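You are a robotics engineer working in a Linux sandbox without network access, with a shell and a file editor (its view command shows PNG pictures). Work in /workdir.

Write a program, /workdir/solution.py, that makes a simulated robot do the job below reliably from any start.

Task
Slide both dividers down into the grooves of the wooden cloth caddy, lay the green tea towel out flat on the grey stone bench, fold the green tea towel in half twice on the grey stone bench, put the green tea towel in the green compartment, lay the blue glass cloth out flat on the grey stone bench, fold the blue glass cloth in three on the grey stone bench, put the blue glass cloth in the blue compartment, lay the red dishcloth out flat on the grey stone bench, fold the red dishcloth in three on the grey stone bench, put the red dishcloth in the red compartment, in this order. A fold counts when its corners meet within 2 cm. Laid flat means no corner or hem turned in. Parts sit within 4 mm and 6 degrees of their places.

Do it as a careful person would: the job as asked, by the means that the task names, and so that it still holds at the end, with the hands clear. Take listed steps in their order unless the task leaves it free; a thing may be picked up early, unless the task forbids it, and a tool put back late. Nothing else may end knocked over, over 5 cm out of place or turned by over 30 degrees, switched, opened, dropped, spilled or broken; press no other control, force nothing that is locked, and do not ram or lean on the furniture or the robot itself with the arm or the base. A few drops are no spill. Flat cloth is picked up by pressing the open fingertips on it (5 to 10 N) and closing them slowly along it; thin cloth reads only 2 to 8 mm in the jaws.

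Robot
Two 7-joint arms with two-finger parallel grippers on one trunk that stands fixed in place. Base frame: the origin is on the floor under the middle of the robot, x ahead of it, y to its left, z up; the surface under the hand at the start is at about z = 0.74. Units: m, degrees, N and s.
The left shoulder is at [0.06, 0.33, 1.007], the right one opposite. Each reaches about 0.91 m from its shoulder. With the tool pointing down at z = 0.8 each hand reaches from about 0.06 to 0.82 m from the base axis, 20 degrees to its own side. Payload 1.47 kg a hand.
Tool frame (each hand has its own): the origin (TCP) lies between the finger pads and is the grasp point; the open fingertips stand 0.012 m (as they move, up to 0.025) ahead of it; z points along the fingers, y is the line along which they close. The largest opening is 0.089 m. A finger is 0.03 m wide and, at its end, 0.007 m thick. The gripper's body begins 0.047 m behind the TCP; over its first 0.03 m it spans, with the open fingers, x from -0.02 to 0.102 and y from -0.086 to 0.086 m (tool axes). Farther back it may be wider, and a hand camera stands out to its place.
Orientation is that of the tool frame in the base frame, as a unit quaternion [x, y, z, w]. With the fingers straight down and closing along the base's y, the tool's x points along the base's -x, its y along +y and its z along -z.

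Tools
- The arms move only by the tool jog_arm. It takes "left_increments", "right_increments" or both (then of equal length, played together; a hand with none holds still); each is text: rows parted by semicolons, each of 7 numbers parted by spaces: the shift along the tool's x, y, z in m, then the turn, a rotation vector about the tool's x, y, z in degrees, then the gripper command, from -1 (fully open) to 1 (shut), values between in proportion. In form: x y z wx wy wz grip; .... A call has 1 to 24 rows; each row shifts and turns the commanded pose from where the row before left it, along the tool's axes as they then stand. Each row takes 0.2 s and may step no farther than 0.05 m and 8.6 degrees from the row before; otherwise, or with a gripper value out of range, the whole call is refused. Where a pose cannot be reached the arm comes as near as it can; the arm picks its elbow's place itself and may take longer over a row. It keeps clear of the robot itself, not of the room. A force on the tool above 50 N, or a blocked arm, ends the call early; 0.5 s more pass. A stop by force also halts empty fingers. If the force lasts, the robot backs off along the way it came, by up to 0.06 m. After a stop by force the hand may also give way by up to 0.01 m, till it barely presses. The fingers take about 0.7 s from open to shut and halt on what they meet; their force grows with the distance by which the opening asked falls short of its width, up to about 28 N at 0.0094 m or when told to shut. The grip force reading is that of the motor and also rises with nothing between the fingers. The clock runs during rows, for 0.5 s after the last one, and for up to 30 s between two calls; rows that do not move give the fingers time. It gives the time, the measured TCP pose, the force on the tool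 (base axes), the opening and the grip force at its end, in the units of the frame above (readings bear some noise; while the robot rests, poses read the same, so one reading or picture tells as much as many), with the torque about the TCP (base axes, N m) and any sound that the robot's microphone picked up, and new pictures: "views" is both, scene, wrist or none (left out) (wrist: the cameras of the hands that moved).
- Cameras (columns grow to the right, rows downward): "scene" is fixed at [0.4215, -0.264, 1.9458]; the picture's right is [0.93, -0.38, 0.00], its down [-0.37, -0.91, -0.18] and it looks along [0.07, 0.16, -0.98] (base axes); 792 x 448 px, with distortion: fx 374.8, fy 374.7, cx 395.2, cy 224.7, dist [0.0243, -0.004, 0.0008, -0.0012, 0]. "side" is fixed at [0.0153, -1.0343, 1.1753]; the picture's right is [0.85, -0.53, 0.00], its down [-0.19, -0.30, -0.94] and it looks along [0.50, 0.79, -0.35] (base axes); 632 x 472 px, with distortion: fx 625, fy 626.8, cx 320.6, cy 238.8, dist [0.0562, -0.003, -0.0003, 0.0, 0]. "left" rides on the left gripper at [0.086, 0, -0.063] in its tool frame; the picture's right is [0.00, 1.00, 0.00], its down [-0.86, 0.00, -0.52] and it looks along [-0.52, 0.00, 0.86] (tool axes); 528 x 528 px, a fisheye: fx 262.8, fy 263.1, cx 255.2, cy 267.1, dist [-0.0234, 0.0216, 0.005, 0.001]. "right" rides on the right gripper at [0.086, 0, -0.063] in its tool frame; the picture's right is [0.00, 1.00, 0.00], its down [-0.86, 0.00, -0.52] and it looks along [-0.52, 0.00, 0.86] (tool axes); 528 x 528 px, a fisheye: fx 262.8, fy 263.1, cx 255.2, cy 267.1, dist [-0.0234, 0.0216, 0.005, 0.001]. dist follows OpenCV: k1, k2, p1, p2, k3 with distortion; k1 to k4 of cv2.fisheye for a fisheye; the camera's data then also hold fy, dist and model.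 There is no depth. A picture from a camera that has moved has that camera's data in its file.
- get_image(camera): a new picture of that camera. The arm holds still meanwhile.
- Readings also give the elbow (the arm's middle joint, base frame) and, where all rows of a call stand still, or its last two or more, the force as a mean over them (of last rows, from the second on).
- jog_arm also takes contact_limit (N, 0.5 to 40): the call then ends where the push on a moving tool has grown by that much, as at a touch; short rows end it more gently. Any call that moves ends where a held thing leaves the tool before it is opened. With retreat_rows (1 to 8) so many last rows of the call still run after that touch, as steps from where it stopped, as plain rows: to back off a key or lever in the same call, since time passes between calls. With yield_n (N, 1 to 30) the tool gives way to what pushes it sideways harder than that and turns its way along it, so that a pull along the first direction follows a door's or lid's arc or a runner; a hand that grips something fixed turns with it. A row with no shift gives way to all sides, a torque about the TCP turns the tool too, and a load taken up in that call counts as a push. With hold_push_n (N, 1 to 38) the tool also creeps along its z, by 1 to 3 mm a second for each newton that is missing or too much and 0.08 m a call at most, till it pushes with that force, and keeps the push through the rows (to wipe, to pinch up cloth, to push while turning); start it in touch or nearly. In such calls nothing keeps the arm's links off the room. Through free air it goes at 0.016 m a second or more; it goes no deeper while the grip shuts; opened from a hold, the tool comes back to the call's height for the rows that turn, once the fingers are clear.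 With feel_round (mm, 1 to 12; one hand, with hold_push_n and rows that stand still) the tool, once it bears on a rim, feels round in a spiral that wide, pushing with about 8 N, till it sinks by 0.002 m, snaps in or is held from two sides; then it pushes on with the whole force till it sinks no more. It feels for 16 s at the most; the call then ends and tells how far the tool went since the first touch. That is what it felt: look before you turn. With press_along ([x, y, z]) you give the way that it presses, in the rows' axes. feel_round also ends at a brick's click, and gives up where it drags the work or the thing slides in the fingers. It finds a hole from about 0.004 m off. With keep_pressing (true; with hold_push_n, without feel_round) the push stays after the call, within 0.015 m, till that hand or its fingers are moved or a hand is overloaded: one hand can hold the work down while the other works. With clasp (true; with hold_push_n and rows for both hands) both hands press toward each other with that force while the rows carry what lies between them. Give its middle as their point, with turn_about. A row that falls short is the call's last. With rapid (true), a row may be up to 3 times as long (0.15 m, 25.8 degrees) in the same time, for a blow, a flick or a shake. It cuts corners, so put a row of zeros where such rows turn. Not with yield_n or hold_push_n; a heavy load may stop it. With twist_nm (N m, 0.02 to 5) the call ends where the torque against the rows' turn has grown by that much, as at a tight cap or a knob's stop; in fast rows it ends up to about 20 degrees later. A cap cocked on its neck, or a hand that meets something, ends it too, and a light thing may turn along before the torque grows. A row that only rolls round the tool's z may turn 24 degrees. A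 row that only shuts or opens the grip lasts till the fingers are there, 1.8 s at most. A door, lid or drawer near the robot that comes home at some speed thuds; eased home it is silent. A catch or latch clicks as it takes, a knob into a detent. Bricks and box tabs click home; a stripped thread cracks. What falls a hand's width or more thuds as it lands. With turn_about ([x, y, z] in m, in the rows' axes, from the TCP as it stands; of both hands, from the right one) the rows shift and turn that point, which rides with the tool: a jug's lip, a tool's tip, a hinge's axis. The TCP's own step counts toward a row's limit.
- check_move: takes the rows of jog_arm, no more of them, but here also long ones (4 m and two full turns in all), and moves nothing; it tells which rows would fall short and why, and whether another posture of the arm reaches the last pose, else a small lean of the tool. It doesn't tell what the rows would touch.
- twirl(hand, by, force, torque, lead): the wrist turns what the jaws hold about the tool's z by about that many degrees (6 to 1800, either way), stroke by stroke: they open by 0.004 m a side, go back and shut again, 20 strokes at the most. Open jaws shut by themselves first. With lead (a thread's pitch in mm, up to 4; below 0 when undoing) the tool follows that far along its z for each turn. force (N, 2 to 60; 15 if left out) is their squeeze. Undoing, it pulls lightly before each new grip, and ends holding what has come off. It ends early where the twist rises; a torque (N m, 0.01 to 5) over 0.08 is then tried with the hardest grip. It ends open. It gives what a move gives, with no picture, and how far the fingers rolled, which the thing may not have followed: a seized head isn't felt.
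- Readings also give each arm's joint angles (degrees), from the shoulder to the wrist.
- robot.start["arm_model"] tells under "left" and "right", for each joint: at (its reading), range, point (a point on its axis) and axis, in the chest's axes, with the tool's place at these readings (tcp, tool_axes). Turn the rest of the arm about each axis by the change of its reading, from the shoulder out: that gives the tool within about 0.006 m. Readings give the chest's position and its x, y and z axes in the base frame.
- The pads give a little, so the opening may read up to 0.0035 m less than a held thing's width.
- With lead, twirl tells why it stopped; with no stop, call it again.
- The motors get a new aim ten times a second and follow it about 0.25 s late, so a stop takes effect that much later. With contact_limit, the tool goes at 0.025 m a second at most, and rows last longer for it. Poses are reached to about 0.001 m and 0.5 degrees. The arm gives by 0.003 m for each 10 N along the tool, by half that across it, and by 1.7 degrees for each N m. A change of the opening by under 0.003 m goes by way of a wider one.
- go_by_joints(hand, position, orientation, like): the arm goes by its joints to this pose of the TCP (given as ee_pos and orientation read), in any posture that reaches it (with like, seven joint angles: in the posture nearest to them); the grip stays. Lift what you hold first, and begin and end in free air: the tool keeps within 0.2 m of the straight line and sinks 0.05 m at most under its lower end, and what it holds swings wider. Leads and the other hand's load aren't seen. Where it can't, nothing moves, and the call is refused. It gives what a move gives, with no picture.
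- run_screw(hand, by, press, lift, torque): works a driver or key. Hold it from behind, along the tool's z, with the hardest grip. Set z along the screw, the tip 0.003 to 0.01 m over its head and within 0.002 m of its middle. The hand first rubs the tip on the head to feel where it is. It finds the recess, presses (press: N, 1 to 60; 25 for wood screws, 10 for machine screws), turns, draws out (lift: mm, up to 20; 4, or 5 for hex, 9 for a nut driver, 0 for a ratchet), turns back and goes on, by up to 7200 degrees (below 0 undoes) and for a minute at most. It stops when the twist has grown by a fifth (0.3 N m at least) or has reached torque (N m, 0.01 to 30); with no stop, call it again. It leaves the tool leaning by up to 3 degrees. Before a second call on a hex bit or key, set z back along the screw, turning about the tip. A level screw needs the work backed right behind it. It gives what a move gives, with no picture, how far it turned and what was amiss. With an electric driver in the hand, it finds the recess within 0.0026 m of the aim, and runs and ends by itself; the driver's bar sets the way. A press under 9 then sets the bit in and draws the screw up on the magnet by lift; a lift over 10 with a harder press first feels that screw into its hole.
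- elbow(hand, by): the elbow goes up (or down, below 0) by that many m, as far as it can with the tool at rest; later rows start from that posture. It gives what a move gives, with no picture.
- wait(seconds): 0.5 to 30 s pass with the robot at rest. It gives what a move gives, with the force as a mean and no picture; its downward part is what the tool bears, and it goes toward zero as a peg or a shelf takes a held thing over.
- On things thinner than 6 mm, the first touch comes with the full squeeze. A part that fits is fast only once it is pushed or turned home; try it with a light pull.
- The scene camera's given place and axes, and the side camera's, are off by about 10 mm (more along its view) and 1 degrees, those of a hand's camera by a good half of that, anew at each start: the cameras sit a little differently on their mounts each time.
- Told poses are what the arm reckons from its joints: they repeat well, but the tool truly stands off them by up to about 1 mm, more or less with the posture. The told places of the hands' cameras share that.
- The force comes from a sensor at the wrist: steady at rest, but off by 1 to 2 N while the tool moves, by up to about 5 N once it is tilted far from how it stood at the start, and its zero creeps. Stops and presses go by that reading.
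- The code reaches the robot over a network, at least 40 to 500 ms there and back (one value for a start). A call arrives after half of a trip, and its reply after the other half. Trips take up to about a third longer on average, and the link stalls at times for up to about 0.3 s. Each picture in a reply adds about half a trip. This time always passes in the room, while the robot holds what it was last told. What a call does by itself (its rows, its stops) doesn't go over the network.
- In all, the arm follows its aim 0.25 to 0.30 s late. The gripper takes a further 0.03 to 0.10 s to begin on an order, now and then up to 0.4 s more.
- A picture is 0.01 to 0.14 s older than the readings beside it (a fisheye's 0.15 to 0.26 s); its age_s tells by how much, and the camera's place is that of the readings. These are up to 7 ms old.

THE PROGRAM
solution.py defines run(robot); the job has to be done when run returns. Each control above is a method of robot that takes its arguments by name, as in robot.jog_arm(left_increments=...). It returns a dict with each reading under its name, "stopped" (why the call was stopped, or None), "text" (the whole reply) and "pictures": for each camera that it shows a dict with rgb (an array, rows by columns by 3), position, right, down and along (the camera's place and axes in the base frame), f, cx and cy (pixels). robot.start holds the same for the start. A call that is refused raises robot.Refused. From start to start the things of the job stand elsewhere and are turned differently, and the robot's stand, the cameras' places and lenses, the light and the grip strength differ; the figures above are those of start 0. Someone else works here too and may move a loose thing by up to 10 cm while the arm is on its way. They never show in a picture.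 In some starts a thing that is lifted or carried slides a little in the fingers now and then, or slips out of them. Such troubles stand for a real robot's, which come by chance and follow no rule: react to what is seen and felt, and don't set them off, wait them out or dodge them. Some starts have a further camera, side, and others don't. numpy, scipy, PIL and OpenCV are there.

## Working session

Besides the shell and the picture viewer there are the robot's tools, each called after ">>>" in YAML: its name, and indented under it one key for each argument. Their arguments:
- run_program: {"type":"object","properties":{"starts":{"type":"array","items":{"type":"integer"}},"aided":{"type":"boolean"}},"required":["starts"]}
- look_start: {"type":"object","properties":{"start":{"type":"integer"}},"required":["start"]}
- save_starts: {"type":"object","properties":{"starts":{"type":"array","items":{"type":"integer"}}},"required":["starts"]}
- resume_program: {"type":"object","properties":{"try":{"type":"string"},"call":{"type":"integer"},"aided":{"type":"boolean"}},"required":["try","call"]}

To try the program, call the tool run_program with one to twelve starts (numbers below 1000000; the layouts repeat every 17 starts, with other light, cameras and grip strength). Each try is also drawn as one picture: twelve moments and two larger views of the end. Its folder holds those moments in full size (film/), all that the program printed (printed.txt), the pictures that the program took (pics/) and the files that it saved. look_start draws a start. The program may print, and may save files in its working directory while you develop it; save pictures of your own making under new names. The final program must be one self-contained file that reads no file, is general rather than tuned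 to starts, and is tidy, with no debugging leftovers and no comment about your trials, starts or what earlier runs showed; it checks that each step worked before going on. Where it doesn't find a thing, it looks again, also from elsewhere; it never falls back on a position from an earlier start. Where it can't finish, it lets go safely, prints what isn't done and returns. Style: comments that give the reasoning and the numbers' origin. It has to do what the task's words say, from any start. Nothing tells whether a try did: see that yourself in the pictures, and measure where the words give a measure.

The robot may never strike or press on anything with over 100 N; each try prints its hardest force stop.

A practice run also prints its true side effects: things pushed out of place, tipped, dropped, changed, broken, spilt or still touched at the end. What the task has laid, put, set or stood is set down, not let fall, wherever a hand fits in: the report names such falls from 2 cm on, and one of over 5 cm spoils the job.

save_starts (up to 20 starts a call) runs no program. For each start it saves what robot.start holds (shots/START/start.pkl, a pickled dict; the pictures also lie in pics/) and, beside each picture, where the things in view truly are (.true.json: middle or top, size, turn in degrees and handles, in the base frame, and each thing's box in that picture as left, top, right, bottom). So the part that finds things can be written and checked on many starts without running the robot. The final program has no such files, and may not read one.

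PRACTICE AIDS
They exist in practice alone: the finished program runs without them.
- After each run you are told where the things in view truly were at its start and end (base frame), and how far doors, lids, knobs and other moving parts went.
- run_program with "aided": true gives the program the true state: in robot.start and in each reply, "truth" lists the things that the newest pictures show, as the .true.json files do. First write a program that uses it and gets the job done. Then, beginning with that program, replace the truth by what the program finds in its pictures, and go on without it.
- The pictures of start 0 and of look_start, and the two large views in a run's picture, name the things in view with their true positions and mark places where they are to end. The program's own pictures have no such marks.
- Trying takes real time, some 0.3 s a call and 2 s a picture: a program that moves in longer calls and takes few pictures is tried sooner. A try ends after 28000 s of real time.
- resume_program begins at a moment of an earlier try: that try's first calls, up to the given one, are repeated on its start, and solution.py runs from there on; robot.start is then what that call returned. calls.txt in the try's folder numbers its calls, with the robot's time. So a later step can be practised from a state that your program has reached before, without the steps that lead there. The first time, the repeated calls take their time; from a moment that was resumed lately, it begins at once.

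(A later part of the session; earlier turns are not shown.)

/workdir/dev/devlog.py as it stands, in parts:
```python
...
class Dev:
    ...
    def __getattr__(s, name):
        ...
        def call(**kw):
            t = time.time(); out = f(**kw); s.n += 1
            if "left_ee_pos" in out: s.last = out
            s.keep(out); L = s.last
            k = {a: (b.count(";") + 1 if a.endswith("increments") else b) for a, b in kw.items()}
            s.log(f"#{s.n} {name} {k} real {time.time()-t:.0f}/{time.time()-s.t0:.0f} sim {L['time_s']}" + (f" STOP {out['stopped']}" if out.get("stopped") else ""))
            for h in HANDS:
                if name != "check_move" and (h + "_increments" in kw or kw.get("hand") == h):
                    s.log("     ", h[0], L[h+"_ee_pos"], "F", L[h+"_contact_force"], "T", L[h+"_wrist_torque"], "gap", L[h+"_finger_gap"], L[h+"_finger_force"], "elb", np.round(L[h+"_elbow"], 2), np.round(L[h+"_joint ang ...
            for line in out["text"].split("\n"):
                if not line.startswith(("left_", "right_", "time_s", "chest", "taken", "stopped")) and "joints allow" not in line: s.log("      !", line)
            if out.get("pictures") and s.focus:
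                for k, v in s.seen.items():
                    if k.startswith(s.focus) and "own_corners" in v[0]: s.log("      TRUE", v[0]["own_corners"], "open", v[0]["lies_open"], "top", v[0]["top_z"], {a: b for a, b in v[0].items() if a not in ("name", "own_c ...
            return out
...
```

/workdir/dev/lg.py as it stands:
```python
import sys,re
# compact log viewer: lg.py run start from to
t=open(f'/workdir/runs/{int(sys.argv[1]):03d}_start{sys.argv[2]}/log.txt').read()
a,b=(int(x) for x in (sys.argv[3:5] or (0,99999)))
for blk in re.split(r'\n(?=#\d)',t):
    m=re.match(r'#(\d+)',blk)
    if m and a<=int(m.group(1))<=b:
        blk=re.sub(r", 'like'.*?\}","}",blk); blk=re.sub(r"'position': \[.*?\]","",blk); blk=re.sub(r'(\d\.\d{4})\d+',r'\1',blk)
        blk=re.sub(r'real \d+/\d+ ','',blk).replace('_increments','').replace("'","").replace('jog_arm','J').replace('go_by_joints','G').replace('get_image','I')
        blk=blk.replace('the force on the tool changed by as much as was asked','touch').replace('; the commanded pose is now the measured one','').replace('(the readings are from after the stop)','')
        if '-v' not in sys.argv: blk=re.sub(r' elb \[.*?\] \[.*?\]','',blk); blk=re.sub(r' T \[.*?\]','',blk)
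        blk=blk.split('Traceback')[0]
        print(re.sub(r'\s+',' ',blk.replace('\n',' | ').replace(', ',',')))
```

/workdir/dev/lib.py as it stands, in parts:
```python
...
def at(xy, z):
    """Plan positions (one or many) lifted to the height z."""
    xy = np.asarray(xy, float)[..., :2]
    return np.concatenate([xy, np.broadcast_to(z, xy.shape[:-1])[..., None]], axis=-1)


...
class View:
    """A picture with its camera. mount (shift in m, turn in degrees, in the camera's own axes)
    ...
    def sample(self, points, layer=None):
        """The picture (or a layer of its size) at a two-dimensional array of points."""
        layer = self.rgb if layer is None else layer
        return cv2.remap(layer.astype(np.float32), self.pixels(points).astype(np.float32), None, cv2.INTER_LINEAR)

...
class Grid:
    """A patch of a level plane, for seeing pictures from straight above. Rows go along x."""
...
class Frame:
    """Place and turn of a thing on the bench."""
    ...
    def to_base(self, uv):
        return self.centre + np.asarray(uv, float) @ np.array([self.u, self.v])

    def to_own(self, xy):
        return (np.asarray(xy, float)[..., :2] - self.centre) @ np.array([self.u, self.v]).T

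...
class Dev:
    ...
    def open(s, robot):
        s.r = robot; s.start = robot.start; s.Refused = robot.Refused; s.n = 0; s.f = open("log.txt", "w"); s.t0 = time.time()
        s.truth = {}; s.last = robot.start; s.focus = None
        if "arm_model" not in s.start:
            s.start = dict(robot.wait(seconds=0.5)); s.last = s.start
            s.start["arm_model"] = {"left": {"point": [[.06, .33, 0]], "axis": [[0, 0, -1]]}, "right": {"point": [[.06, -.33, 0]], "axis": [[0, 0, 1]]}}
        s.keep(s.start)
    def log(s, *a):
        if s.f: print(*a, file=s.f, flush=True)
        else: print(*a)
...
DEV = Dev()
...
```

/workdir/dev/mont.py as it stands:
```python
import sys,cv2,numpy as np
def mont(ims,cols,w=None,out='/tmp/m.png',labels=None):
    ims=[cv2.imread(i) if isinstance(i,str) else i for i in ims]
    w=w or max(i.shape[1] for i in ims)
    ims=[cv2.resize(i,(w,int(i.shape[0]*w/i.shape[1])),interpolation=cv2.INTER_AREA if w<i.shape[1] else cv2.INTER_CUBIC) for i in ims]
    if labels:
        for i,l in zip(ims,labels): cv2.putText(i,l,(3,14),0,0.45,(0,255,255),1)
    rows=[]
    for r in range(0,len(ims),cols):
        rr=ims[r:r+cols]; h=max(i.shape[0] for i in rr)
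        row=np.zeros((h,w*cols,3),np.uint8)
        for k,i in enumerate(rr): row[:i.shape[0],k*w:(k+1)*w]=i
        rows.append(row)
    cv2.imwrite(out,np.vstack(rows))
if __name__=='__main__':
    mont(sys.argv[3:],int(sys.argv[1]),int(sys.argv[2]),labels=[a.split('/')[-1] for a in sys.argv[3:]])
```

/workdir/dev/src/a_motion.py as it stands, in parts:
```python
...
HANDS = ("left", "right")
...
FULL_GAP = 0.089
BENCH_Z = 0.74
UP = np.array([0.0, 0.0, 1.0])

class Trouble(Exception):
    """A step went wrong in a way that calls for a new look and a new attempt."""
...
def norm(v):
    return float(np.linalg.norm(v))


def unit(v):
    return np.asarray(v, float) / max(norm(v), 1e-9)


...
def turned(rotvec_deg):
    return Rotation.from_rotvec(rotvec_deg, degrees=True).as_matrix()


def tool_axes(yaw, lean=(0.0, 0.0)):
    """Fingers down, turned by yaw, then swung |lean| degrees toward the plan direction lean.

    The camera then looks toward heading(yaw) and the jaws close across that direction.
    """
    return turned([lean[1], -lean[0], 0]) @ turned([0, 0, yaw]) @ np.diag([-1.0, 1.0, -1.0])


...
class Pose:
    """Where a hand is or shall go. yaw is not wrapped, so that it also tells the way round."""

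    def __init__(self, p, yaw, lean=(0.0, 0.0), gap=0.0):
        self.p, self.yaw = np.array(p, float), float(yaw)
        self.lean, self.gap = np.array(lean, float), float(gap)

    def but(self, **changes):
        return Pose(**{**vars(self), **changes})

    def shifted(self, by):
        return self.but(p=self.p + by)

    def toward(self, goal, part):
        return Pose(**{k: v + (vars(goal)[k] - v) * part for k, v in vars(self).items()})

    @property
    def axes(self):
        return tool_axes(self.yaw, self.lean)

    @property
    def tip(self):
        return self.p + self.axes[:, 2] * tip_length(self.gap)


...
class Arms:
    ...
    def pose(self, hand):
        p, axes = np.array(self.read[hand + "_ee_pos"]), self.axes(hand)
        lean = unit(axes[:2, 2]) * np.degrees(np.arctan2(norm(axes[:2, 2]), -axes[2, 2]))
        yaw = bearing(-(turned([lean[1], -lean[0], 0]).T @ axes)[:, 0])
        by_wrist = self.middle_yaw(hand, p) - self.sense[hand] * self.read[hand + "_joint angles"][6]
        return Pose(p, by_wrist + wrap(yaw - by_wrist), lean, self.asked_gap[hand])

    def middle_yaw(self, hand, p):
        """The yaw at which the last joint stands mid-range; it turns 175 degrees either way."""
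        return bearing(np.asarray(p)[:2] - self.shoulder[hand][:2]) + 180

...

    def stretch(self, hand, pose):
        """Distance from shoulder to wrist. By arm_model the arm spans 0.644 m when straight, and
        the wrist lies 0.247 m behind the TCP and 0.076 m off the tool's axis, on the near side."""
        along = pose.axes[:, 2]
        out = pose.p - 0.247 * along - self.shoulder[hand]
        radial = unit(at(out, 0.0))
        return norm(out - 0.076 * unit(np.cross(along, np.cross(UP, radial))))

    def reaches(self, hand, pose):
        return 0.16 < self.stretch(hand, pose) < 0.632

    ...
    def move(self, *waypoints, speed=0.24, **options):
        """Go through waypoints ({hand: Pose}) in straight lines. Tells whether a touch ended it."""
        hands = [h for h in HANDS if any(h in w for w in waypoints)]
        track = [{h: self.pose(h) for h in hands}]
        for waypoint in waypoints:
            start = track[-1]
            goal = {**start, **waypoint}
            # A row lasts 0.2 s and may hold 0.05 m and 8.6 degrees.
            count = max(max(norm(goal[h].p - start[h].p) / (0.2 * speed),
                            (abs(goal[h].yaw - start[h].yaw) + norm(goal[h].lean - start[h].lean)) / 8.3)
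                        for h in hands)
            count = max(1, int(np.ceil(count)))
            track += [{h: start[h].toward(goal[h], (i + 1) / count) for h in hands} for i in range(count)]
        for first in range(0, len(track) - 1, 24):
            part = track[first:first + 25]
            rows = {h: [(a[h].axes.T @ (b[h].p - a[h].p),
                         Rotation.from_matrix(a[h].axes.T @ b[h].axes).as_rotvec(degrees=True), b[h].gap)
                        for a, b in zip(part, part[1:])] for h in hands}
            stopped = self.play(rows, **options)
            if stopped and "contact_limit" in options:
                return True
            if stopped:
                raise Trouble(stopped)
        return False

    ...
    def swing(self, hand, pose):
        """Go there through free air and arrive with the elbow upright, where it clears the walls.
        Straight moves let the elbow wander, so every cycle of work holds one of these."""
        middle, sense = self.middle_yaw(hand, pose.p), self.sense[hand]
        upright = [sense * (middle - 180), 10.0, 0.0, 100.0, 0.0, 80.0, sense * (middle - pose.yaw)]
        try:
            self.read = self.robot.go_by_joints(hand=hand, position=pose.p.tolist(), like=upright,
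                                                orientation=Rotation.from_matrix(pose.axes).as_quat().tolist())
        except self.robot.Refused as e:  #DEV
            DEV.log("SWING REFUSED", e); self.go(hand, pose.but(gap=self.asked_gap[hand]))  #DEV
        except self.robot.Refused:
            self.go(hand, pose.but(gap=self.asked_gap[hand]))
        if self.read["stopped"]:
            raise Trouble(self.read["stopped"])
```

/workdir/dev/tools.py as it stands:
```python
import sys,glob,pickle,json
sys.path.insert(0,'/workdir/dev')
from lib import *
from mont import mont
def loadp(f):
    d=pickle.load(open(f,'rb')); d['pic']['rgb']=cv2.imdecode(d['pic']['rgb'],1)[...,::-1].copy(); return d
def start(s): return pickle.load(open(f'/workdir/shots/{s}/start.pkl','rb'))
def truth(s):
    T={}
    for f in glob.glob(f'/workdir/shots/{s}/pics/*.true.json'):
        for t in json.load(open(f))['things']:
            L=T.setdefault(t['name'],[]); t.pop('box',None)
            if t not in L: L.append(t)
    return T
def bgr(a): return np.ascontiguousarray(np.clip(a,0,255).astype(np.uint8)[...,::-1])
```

```bash
cd /workdir/dev && sed -i 's/"chest", "taken", "stopped"/"chest", "taken", "stopped", "stops so"/' devlog.py; for s in 19 20 21 22 23 24 26 27 28; do echo "== $s"; python3 lg.py 7 $s 0 999 -v | sed 's/| ! stops so far[^|]*//; s/elb.*\] \[[^]]*\]//; s/; the commanded pose now lies on the rows line,as far along as the tool got//' | grep -E "passed its limit|depth|TROUBLE|spot tray" | cut -c1-250 | head -7; done
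```

```text
== 19
#22 I {camera: right} sim 35.9 | spot tray [0.448 0.218] 144.0 0.34 | SWING REFUSED it found no way there; nothing moved
#24 I {camera: right} sim 40.1 | spot tray [0.47 0.24] 108.0 0.29 | SWING REFUSED it found no way there; nothing moved
#25 J {right: 18} sim 43.3 STOP stopped in row 10 (left hand): the force on the tool passed its limit at 57 N (hand on the other arm) | r [0.4826,0.2015,1.0034] F [1.6,-0.9,0.5] T [0.11,0.12,0.01] gap 0.0889 0.0  | TROUBLE stopped in row 10 (left han
#28 I {camera: right} sim 46.3 | spot tray [ 0.526 -0.568] 12.0 0.45
#30 I {camera: right} sim 51.0 | spot tray [ 0.53 -0.57] 12.0 0.77 | fit divider [ 0.5304 -0.594 ] 12.95 ends -0.1429 0.1440 | fit divider [ 0.5208 -0.5509] 12.96 ends -0.1429 0.1440
#40 J {right: 2,contact_limit: 6} sim 65.1 STOP stopped in row 1 (right hand): touch | r [0.4328,-0.2949,0.8257] F [-0.3,-0.4,0.3] T [-0.11,-0.02,-0.01] gap 0.0049 26.0  | depth 0.0032 yaw err -0.2782
#42 J {right: 2,contact_limit: 6} sim 67.2 STOP stopped in row 1 (right hand): touch | r [0.4318,-0.2939,0.8273] F [-0.3,-0.7,1.0] T [0.24,-0.04,0.01] gap 0.0049 26.8  | depth 0.0016 yaw err 0.2887
== 20
#22 I {camera: right} sim 37.7 | spot tray [0.436 0.296] 129.0 0.38 | SWING REFUSED it found no way there; nothing moved
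#24 J {right: 3} sim 46.3 STOP stopped in row 3 (right hand): the force on the tool passed its limit at 52 N (hand on the other arm) | r [0.4974,0.2303,1.008] F [1.0,0.2,-2.1] T [0.03,0.14,0.01] gap 0.0888 0.0  | TROUBLE stopped in row 3 (right hand)
#27 I {camera: right} sim 49.5 | spot tray [ 0.508 -0.562] 174.0 0.36
#29 I {camera: right} sim 53.6 | spot tray [ 0.506 -0.57 ] 174.0 0.77 | fit divider [ 0.5072 -0.5488] 174.65 ends -0.1439 0.1425 | fit divider [ 0.503 -0.5926] 174.53 ends -0.1439 0.1425
#39 J {right: 2,contact_limit: 6} sim 69.6 STOP stopped in row 2 (right hand): touch | r [0.5695,-0.2766,0.8055] F [0.3,0.1,0.6] T [-0.09,-0.02,0.04] gap 0.0048 26.8  | depth 0.0234 yaw err 0.0875
#41 J {right: 2,contact_limit: 6} sim 72.7 STOP stopped in row 2 (right hand): touch | r [0.5682,-0.2769,0.8056] F [1.2,-0.1,0.6] T [-0.06,-0.05,0.21] gap 0.0053 26.8  | depth 0.0233 yaw err 0.2490
#43 J {right: 2,contact_limit: 6} sim 75.7 STOP stopped in row 2 (right hand): touch | r [0.5696,-0.2707,0.8079] F [0.0,-0.1,0.0] T [0.01,-0.06,0.05] gap 0.0053 26.0  | depth 0.0211 yaw err -0.0739
== 21
#22 I {camera: right} sim 41.1 | spot tray [0.442 0.44 ] 114.0 0.45 | SWING REFUSED it found no way there; nothing moved
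#25 I {camera: right} sim 49.2 | spot tray [0.464 0.426] 123.0 0.31 | SWING REFUSED it found no way there; nothing moved
#27 I {camera: right} sim 50.9 | spot tray [0.486 0.388] 123.0 0.32 | SWING REFUSED it found no way there; nothing moved
#29 I {camera: right} sim 52.5 | spot tray [0.496 0.374] 123.0 0.32 | TROUBLE no divider stands in the tray
#32 J {right: 12} sim 60.1 STOP stopped in row 12 (left hand): the force on the tool passed its limit at 76 N (hand on the other arm) | r [0.5229,0.2737,1.0106] F [-2.5,2.7,-1.2] T [-0.24,-0.19,-0.22] gap 0.0889 0.0  | ! right hand out of reach,appro
#35 J {right: 13} sim 67.6 STOP stopped in row 13 (left hand): the force on the tool passed its limit at 60 N (hand on the other arm) | r [0.5244,0.3059,1.0139] F [-2.9,-0.2,-1.1] T [0.13,-0.23,-0.12] gap 0.0889 0.0  | TROUBLE stopped in row 13 (left
#39 I {camera: right} sim 75.1 | spot tray [0.464 0.432] 108.0 0.16 | SWING REFUSED it found no way there; nothing moved
== 22
#22 I {camera: right} sim 37.0 | spot tray [0.454 0.368] 108.0 0.45 | SWING REFUSED it found no way there; nothing moved
#23 J {right: 24} sim 44.5 STOP stopped in row 24 (right hand): the arm was blocked (hand on the other arm) | r [0.4979,0.2679,1.0085] F [1.5,-0.7,-1.2] T [0.16,0.17,0.08] gap 0.0888 0.1  | ! right hand out of reach,approached as far as the arm can: 
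#26 I {camera: right} sim 48.2 | spot tray [ 0.526 -0.514] 162.0 0.35
#28 I {camera: right} sim 52.0 | spot tray [ 0.524 -0.522] 162.0 0.77 | fit divider [ 0.5311 -0.5014] 161.13 ends -0.1439 0.1430 | fit divider [ 0.5171 -0.5432] 161.09 ends -0.1439 0.1435
#38 J {right: 2,contact_limit: 6} sim 67.9 STOP stopped in row 2 (right hand): touch | r [0.4923,-0.2055,0.8076] F [0.4,0.0,-0.4] T [-0.01,0.07,-0.01] gap 0.0048 26.3  | depth 0.0213 yaw err -0.2304
#40 J {right: 2,contact_limit: 6} sim 71.0 STOP stopped in row 2 (right hand): touch | r [0.4911,-0.2034,0.8061] F [0.0,-0.5,2.2] T [-0.35,-0.03,-0.04] gap 0.0048 26.1  | depth 0.0228 yaw err 0.3424
#42 J {right: 2,contact_limit: 6} sim 74.0 STOP stopped in row 2 (right hand): touch | r [0.492,-0.2057,0.8066] F [0.3,1.4,-1.8] T [0.05,0.03,0.01] gap 0.0048 26.2  | depth 0.0223 yaw err -0.2304
== 23
#22 I {camera: right} sim 37.2 | spot tray [0.52 0.212] 102.0 0.48
#24 I {camera: right} sim 42.6 | spot tray [0.518 0.24 ] 105.0 0.29 | SWING REFUSED it found no way there; nothing moved
#26 I {camera: right} sim 43.9 | spot tray [0.522 0.238] 105.0 0.29 | TROUBLE no divider stands in the tray
#30 I {camera: right} sim 51.5 | spot tray [0.52 0.236] 105.0 0.3 | TROUBLE no divider stands in the tray
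#34 I {camera: right} sim 59.8 | spot tray [0.524 0.21 ] 108.0 0.29
#36 I {camera: right} sim 61.1 | spot tray [0.522 0.232] 105.0 0.29 | TROUBLE no divider stands in the tray
#40 I {camera: right} sim 69.7 | spot tray [0.52 0.224] 108.0 0.3 | TROUBLE no divider stands in the tray
== 24
#22 I {camera: right} sim 41.0 | spot tray [0.466 0.29 ] 30.0 0.26 | SWING REFUSED it found no way there; nothing moved
#24 I {camera: right} sim 46.7 | spot tray [0.422 0.264] 27.0 0.19 | SWING REFUSED it found no way there; nothing moved
#26 I {camera: right} sim 51.8 | spot tray [ 0.418 -0.562] 174.0 0.77
#28 I {camera: right} sim 54.0 | spot tray [ 0.416 -0.564] 174.0 0.75 | fit divider [ 0.4196 -0.5392] 174.71 ends -0.1434 0.1435 | fit divider [ 0.4154 -0.5831] 174.69 ends -0.1439 0.1430
#38 J {right: 2,contact_limit: 6} sim 71.5 STOP stopped in row 2 (right hand): touch | r [0.4952,-0.2147,0.7836] F [0.2,-0.2,0.3] T [0.08,0.0,0.01] gap 0.0049 21.8  | depth 0.0453 yaw err -0.1937
#44 I {camera: right} sim 79.2 | spot tray [ 0.42 -0.56] 174.0 0.85 | fit divider [ 0.4156 -0.5829] 174.67 ends -0.1434 0.1430
#58 J {right: 2,contact_limit: 6} sim 100.5 STOP stopped in row 2 (right hand): touch | r [0.61,-0.2501,0.8106] F [2.1,-0.1,-1.5] T [0.03,0.01,0.04] gap 0.0049 21.6  | depth 0.0183 yaw err -0.0498
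== 26
#22 I {camera: right} sim 40.9 | spot tray [0.544 0.35 ] 24.0 0.31 | SWING REFUSED it found no way there; nothing moved
#24 I {camera: right} sim 46.8 | spot tray [0.518 0.342] 24.0 0.24 | TROUBLE no divider stands in the tray
#25 J {right: 14} sim 48.7 STOP stopped in row 4 (right hand): the force on the tool passed its limit at 50 N | r [0.5224,0.241,1.0129] F [0.9,0.5,0.5] T [-0.04,0.1,0.02] gap 0.0888 0.0  | 
== 27
#22 I {camera: right} sim 36.9 | spot tray [0.43 0.326] 57.0 0.36 | SWING REFUSED it found no way there; nothing moved
#24 I {camera: right} sim 42.2 | spot tray [0.44 0.384] 132.0 0.29 | SWING REFUSED it found no way there; nothing moved
#26 I {camera: right} sim 43.4 | spot tray [0.444 0.37 ] 135.0 0.27 | TROUBLE no divider stands in the tray
#29 J {right: 21} sim 51.9 STOP stopped in row 19 (left hand): the force on the tool passed its limit at 70 N (hand on the other arm) | r [0.4258,0.2694,1.0129] F [0.4,1.0,-1.1] T [-0.01,0.1,0.03] gap 0.0892 0.1  | ! right hand out of reach,approache
#33 I {camera: right} sim 59.0 | spot tray [0.436 0.386] 132.0 0.26 | TROUBLE no divider stands in the tray
#37 J {right: 7} sim 71.8 STOP stopped in row 7 (right hand): the force on the tool passed its limit at 53 N (hand on the other arm) | r [0.5029,0.2938,1.0197] F [0.2,0.8,-2.6] T [0.1,0.0,0.02] gap 0.0887 0.1  | ! right hand out of reach,approached a
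#40 J {right: 14} sim 79.2 STOP stopped in row 14 (left hand): the force on the tool passed its limit at 64 N (hand on the other arm) | r [0.4721,0.3248,1.0066] F [0.4,0.8,-1.4] T [0.0,0.03,0.03] gap 0.0887 0.0  | ! right hand out of reach,approached
== 28
#22 I {camera: right} sim 39.6 | spot tray [0.58 0.356] 42.0 0.33 | SWING REFUSED it found no way there; nothing moved
#24 I {camera: right} sim 46.8 | spot tray [0.614 0.36 ] 21.0 0.25 | SWING REFUSED it found no way there; nothing moved
#26 I {camera: right} sim 49.7 | spot tray [0.516 0.328] 18.0 0.23 | SWING REFUSED it found no way there; nothing moved
#28 I {camera: right} sim 51.8 | spot tray [0.61 0.362] 21.0 0.24 | SWING REFUSED it found no way there; nothing moved
#30 I {camera: right} sim 54.1 | spot tray [0.56 0.342] 21.0 0.25 | TROUBLE the tray with the dividers was not found
#33 I {camera: right} sim 58.5 | spot tray [ 0.544 -0.52 ] 0.0 0.39
#35 I {camera: right} sim 62.6 | spot tray [ 0.548 -0.522] 0.0 0.73 | fit divider [ 0.546 -0.5423] -0.55 ends -0.1429 0.1435 | fit divider [ 0.546 -0.4982] -0.53 ends -0.1424 0.1440
```

```bash
cd /workdir/dev && python3 - <<'E'
from tools import *
ims=[]
for s in (0,15):
  for k in (10,12):
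    d=loadp(f'../runs/005_start{s}/p{k:04d}_right.pkl'); ims.append(bgr(d['pic']['rgb'][20:280,80:430]*1.5))
mont(ims,2,700)
E
```

```text
Traceback (most recent call last):
  File "<stdin>", line 5, in <module>
  File "/workdir/dev/tools.py", line 6, in loadp
    d=pickle.load(open(f,'rb')); d['pic']['rgb']=cv2.imdecode(d['pic']['rgb'],1)[...,::-1].copy(); return d
                  ~~~~^^^^^^^^
FileNotFoundError: [Errno 2] No such file or directory: '../runs/005_start15/p0010_right.pkl'
```

View /tmp/m.png

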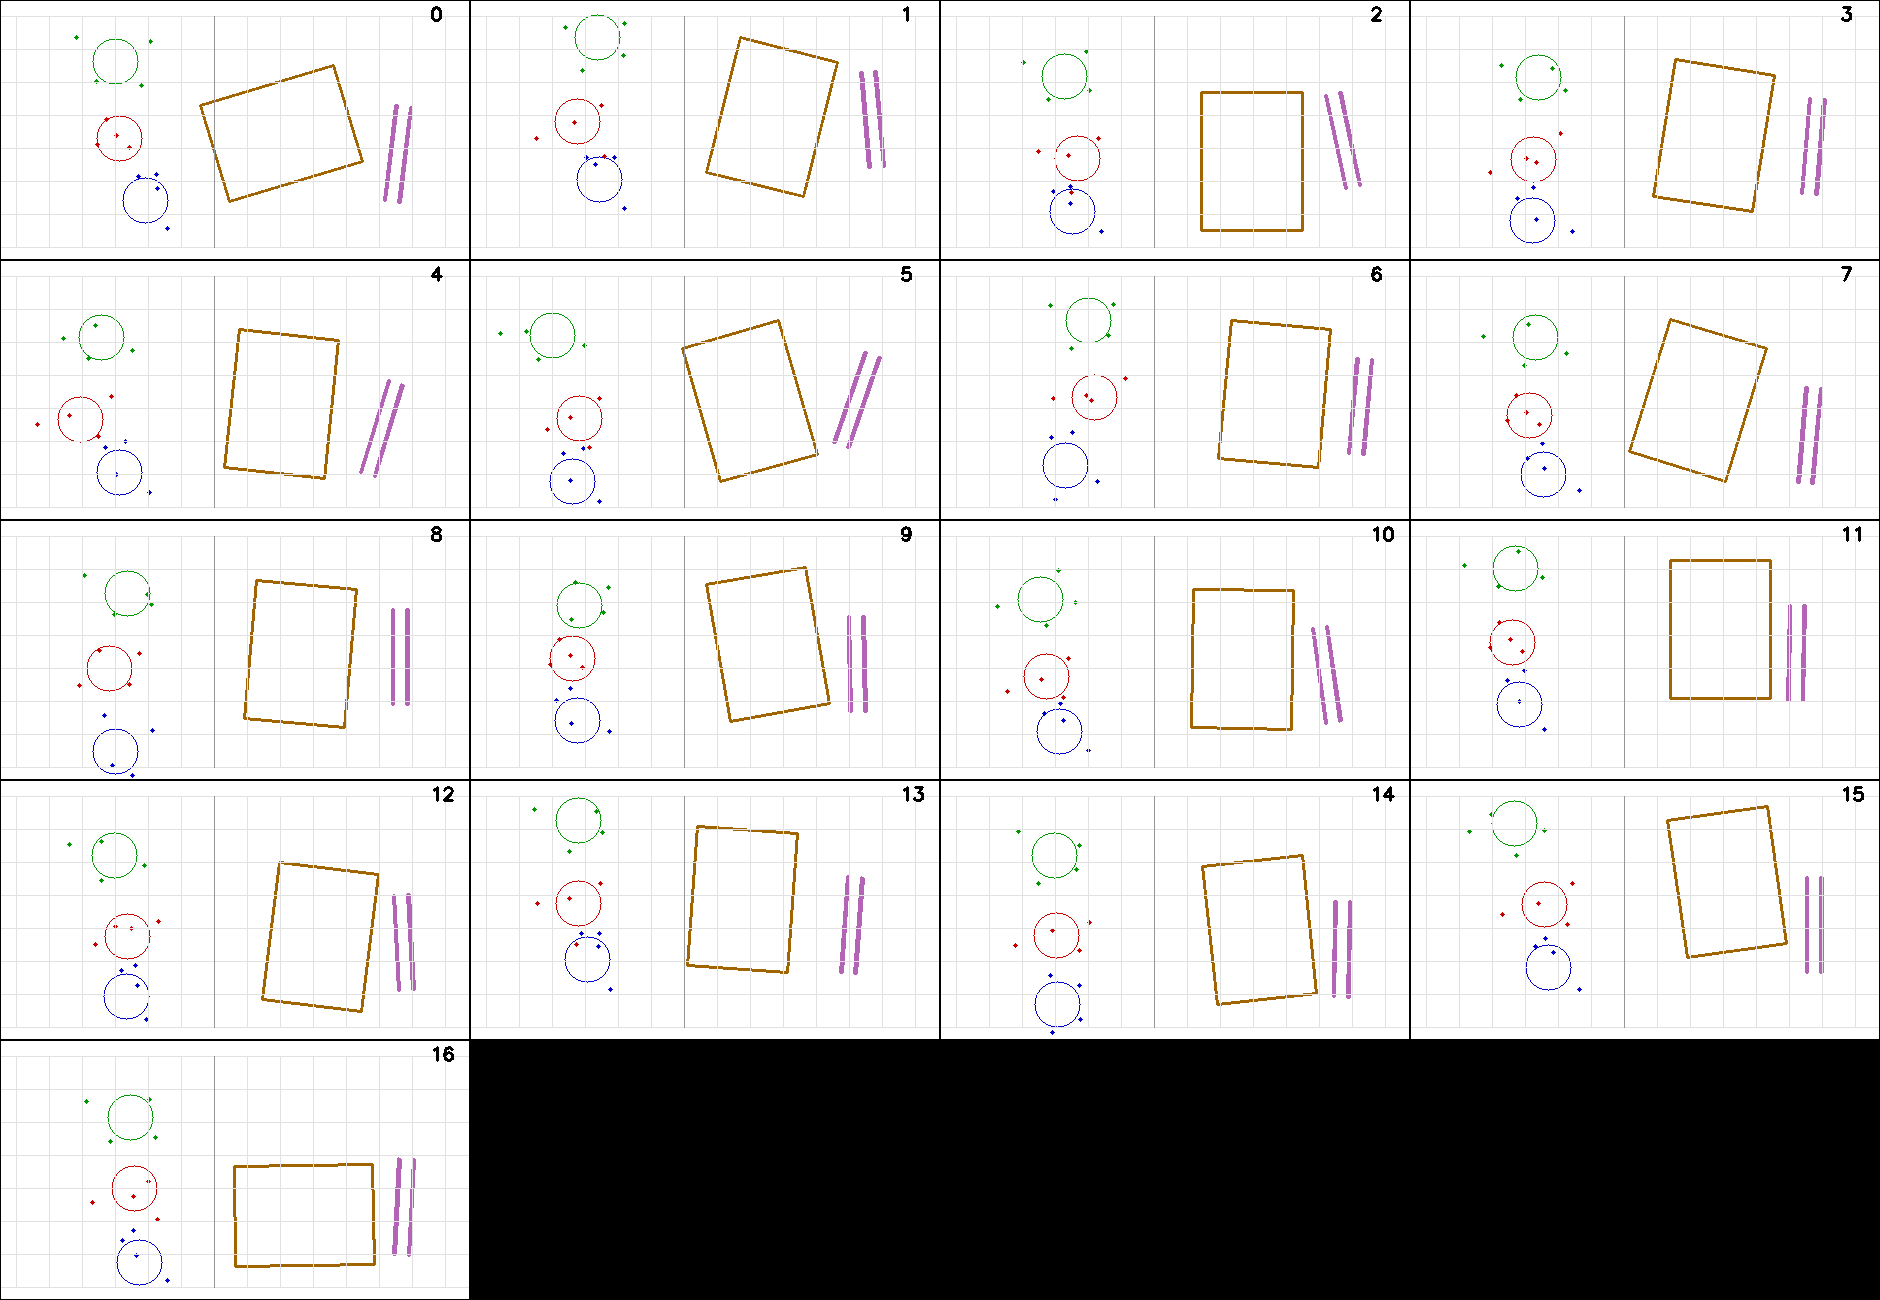

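```bash
cd /workdir/dev && python3 - <<'E'
from tools import *
ims=[]
T=truth(0); c=T['wooden cloth caddy'][0]; cad=Frame(*c['centre'][:2],c['yaw'])
for k in (10,12):
    d=loadp(f'../runs/005_start0/p{k:04d}_right.pkl'); v=View(d['pic'],np.array([0.0025,0.0016,0.0007,-0.1356,0.1007,-0.2573]))
    print(cad.to_own(v.position),v.position[2])
    sg=np.sign(cad.to_own(v.position)[0])
    g=Grid((sg*.145-.025,.0305-.025),(sg*.145+.025,.0305+.025),0.79,0.0001)
    ims.append(bgr(v.sample(at(cad.to_base(g.xy),0.79))*2)); ims.append(bgr(d['pic']['rgb']*1.5))
mont(ims,4,450)
E
```

```text
[0.1317 0.0322] 0.8735318897375495
[0.0909 0.0727] 0.8732322249022867
```

View /tmp/m.png

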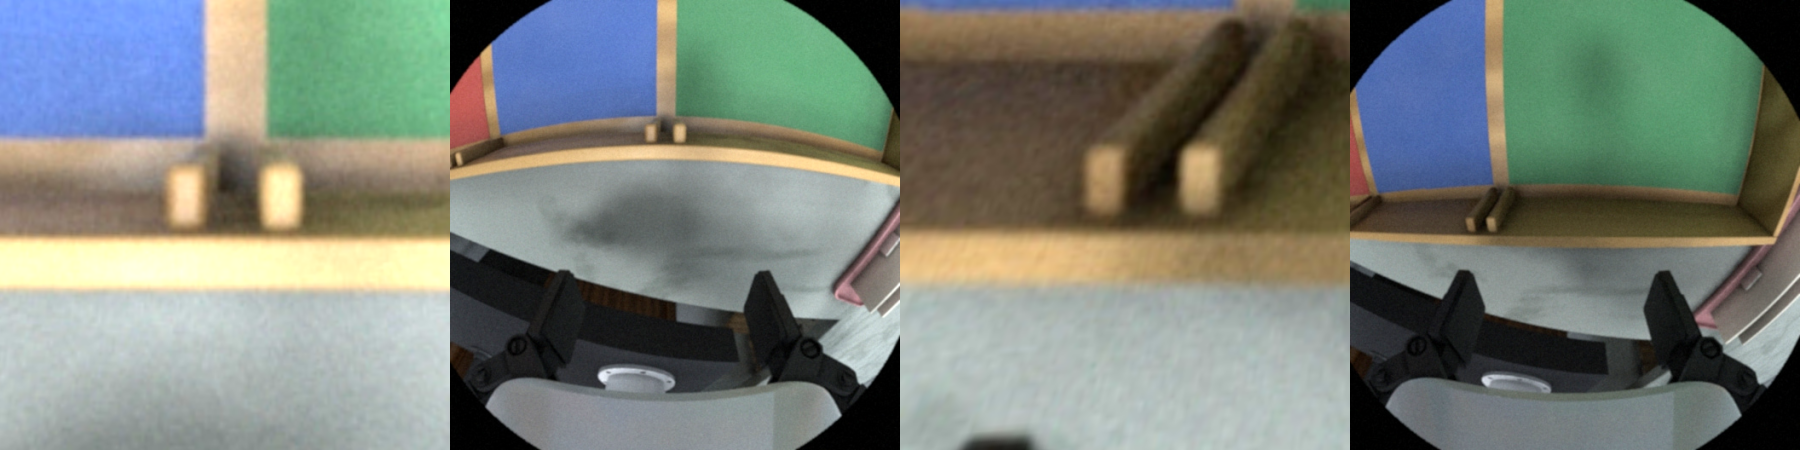

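```bash
cd /workdir/dev && python3 - <<'E'
from tools import *
st=start(0); m=st['arm_model']['left']
P=np.array(m['point']); print(np.linalg.norm(np.diff(P,axis=0),axis=1), np.linalg.norm(P[3]-P[1]), np.linalg.norm(P[5]-P[3]), m['range'])
E
python3 - <<'E'
s=open('/workdir/dev/src/a_motion.py').read()
old=s[s.index("    def stretch(self, hand, pose):"):s.index("    def reaches(self")]
new='''    def wrist(self, hand, pose):
        """By arm_model it lies 0.247 m behind the TCP and 0.076 m off the tool's axis, on the near side."""
        along = pose.axes[:, 2]
        behind = pose.p - 0.247 * along
        radial = unit(behind[:2] - self.shoulder[hand][:2])
        return behind - 0.076 * unit(np.cross(along, [-radial[1], radial[0], 0]) * -1)

    def stretch(self, hand, pose):
        """Distance from shoulder to wrist: 0.644 m when the arm is straight."""
        return norm(self.wrist(hand, pose) - self.shoulder[hand])

    def body(self, hand, pose):
        """Centres and radii of spheres that cover the hand and, with the elbow upright, the forearm."""
        finger, link = pose.gap / 2 + 0.005, 0.03 + 0.4 * pose.gap
        parts = np.array([[0, finger, 0, 0.017], [0, -finger, 0, 0.017], [0, link, -0.05, 0.022],
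                          [0, -link, -0.05, 0.022], [0.086, 0, -0.066, 0.024], [-0.045, 0, -0.07, 0.022],
                          [0, 0.02, -0.1, 0.043], [0, -0.02, -0.1, 0.043], [0, 0, -0.16, 0.05], [0, 0, -0.235, 0.058]])
        wrist = self.wrist(hand, pose)
        out = wrist - self.shoulder[hand]
        part = (UPPER_ARM ** 2 - FOREARM ** 2 + out @ out) / (2 * out @ out)
        rise = np.sqrt(max(UPPER_ARM ** 2 - part ** 2 * out @ out, 0))
        elbow = self.shoulder[hand] + part * out + rise * unit(UP - out * out[2] / (out @ out))
        return (np.vstack([pose.p + parts[:, :3] @ pose.axes.T, np.linspace(wrist, elbow, 5)]),
                np.r_[parts[:, 3], np.linspace(0.06, 0.08, 5)])

    def clearance(self, poses):
        """The least distance that the arms keep from each other and from the room, with these poses."""
        bodies = {h: self.body(h, poses.get(h) or self.pose(h)) for h in HANDS}
        (left, left_radii), (right, right_radii) = bodies.values()
        apart = np.linalg.norm(left[:, None] - right, axis=-1) - left_radii[:, None] - right_radii
        return min([apart.min()] + [(self.room_around(bodies[h][0]) - bodies[h][1]).min() for h in poses])

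    def room_around(self, points):
        """How far each point is from what stands in the room."""
        raise NotImplementedError

    def check_way(self, track):
        """The robot's own guard knows neither the room nor the cameras on the hands."""
        least = min(0.0, self.clearance(track[0]) - 0.003)
        if any(self.clearance(poses) < least for poses in track[1:]):
            DEV.log("NO ROOM", [round(self.clearance(p), 3) for p in track], {h: vars(p) for h, p in track[-1].items()})  #DEV
            raise Trouble("there is no room for that move")

'''
s=s.replace(old,new)
s=s.replace('''        for first in range(0, len(track) - 1, 24):''','''        self.check_way(track)
        for first in range(0, len(track) - 1, 24):''')
s=s.replace('''        middle, sense = self.middle_yaw(hand, pose.p), self.sense[hand]
''','''        self.check_way([{hand: self.pose(hand).toward(pose, part)} for part in np.linspace(0, 1, 10)])
        middle, sense = self.middle_yaw(hand, pose.p), self.sense[hand]
''')
s=s.replace("BENCH_Z = 0.74\n","UPPER_ARM, FOREARM = 0.298, 0.351\nBENCH_Z = 0.74\n")
s=s.replace('''    @property
    def axes(self):
        return tool_axes(self.yaw, self.lean)
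''','''    @property
    def axes(self):
        return tool_axes(self.yaw, self.lean)
''')
s=s.replace('''    return Rotation.from_rotvec(rotvec_deg, degrees=True).as_matrix()''','''    return cv2.Rodrigues(np.radians(np.asarray(rotvec_deg, float)))[0]''')
open('/workdir/dev/src/a_motion.py','w').write(s)
E
cd /workdir/dev; python3 - <<'E'
import numpy as np
along=np.array([0,0,-1.]); radial=np.array([1.,0,0]); UP=np.array([0,0,1.])
print(np.cross(along,np.cross(UP,radial)), np.cross(along,[0,1,0]))
E
```

```text
[0.     0.2931 0.0525 0.3512 0.     0.1232] 0.297644653907978 0.35116013441163846 [[-175.0, 175.0], [-116.0, 118.0], [-175.0, 175.0], [-3.0, 181.0], [-175.0, 175.0], [-95.0, 178.0], [-175.0, 175.0]]
[ 1. -0.  0.] [ 1. -0.  0.]
```

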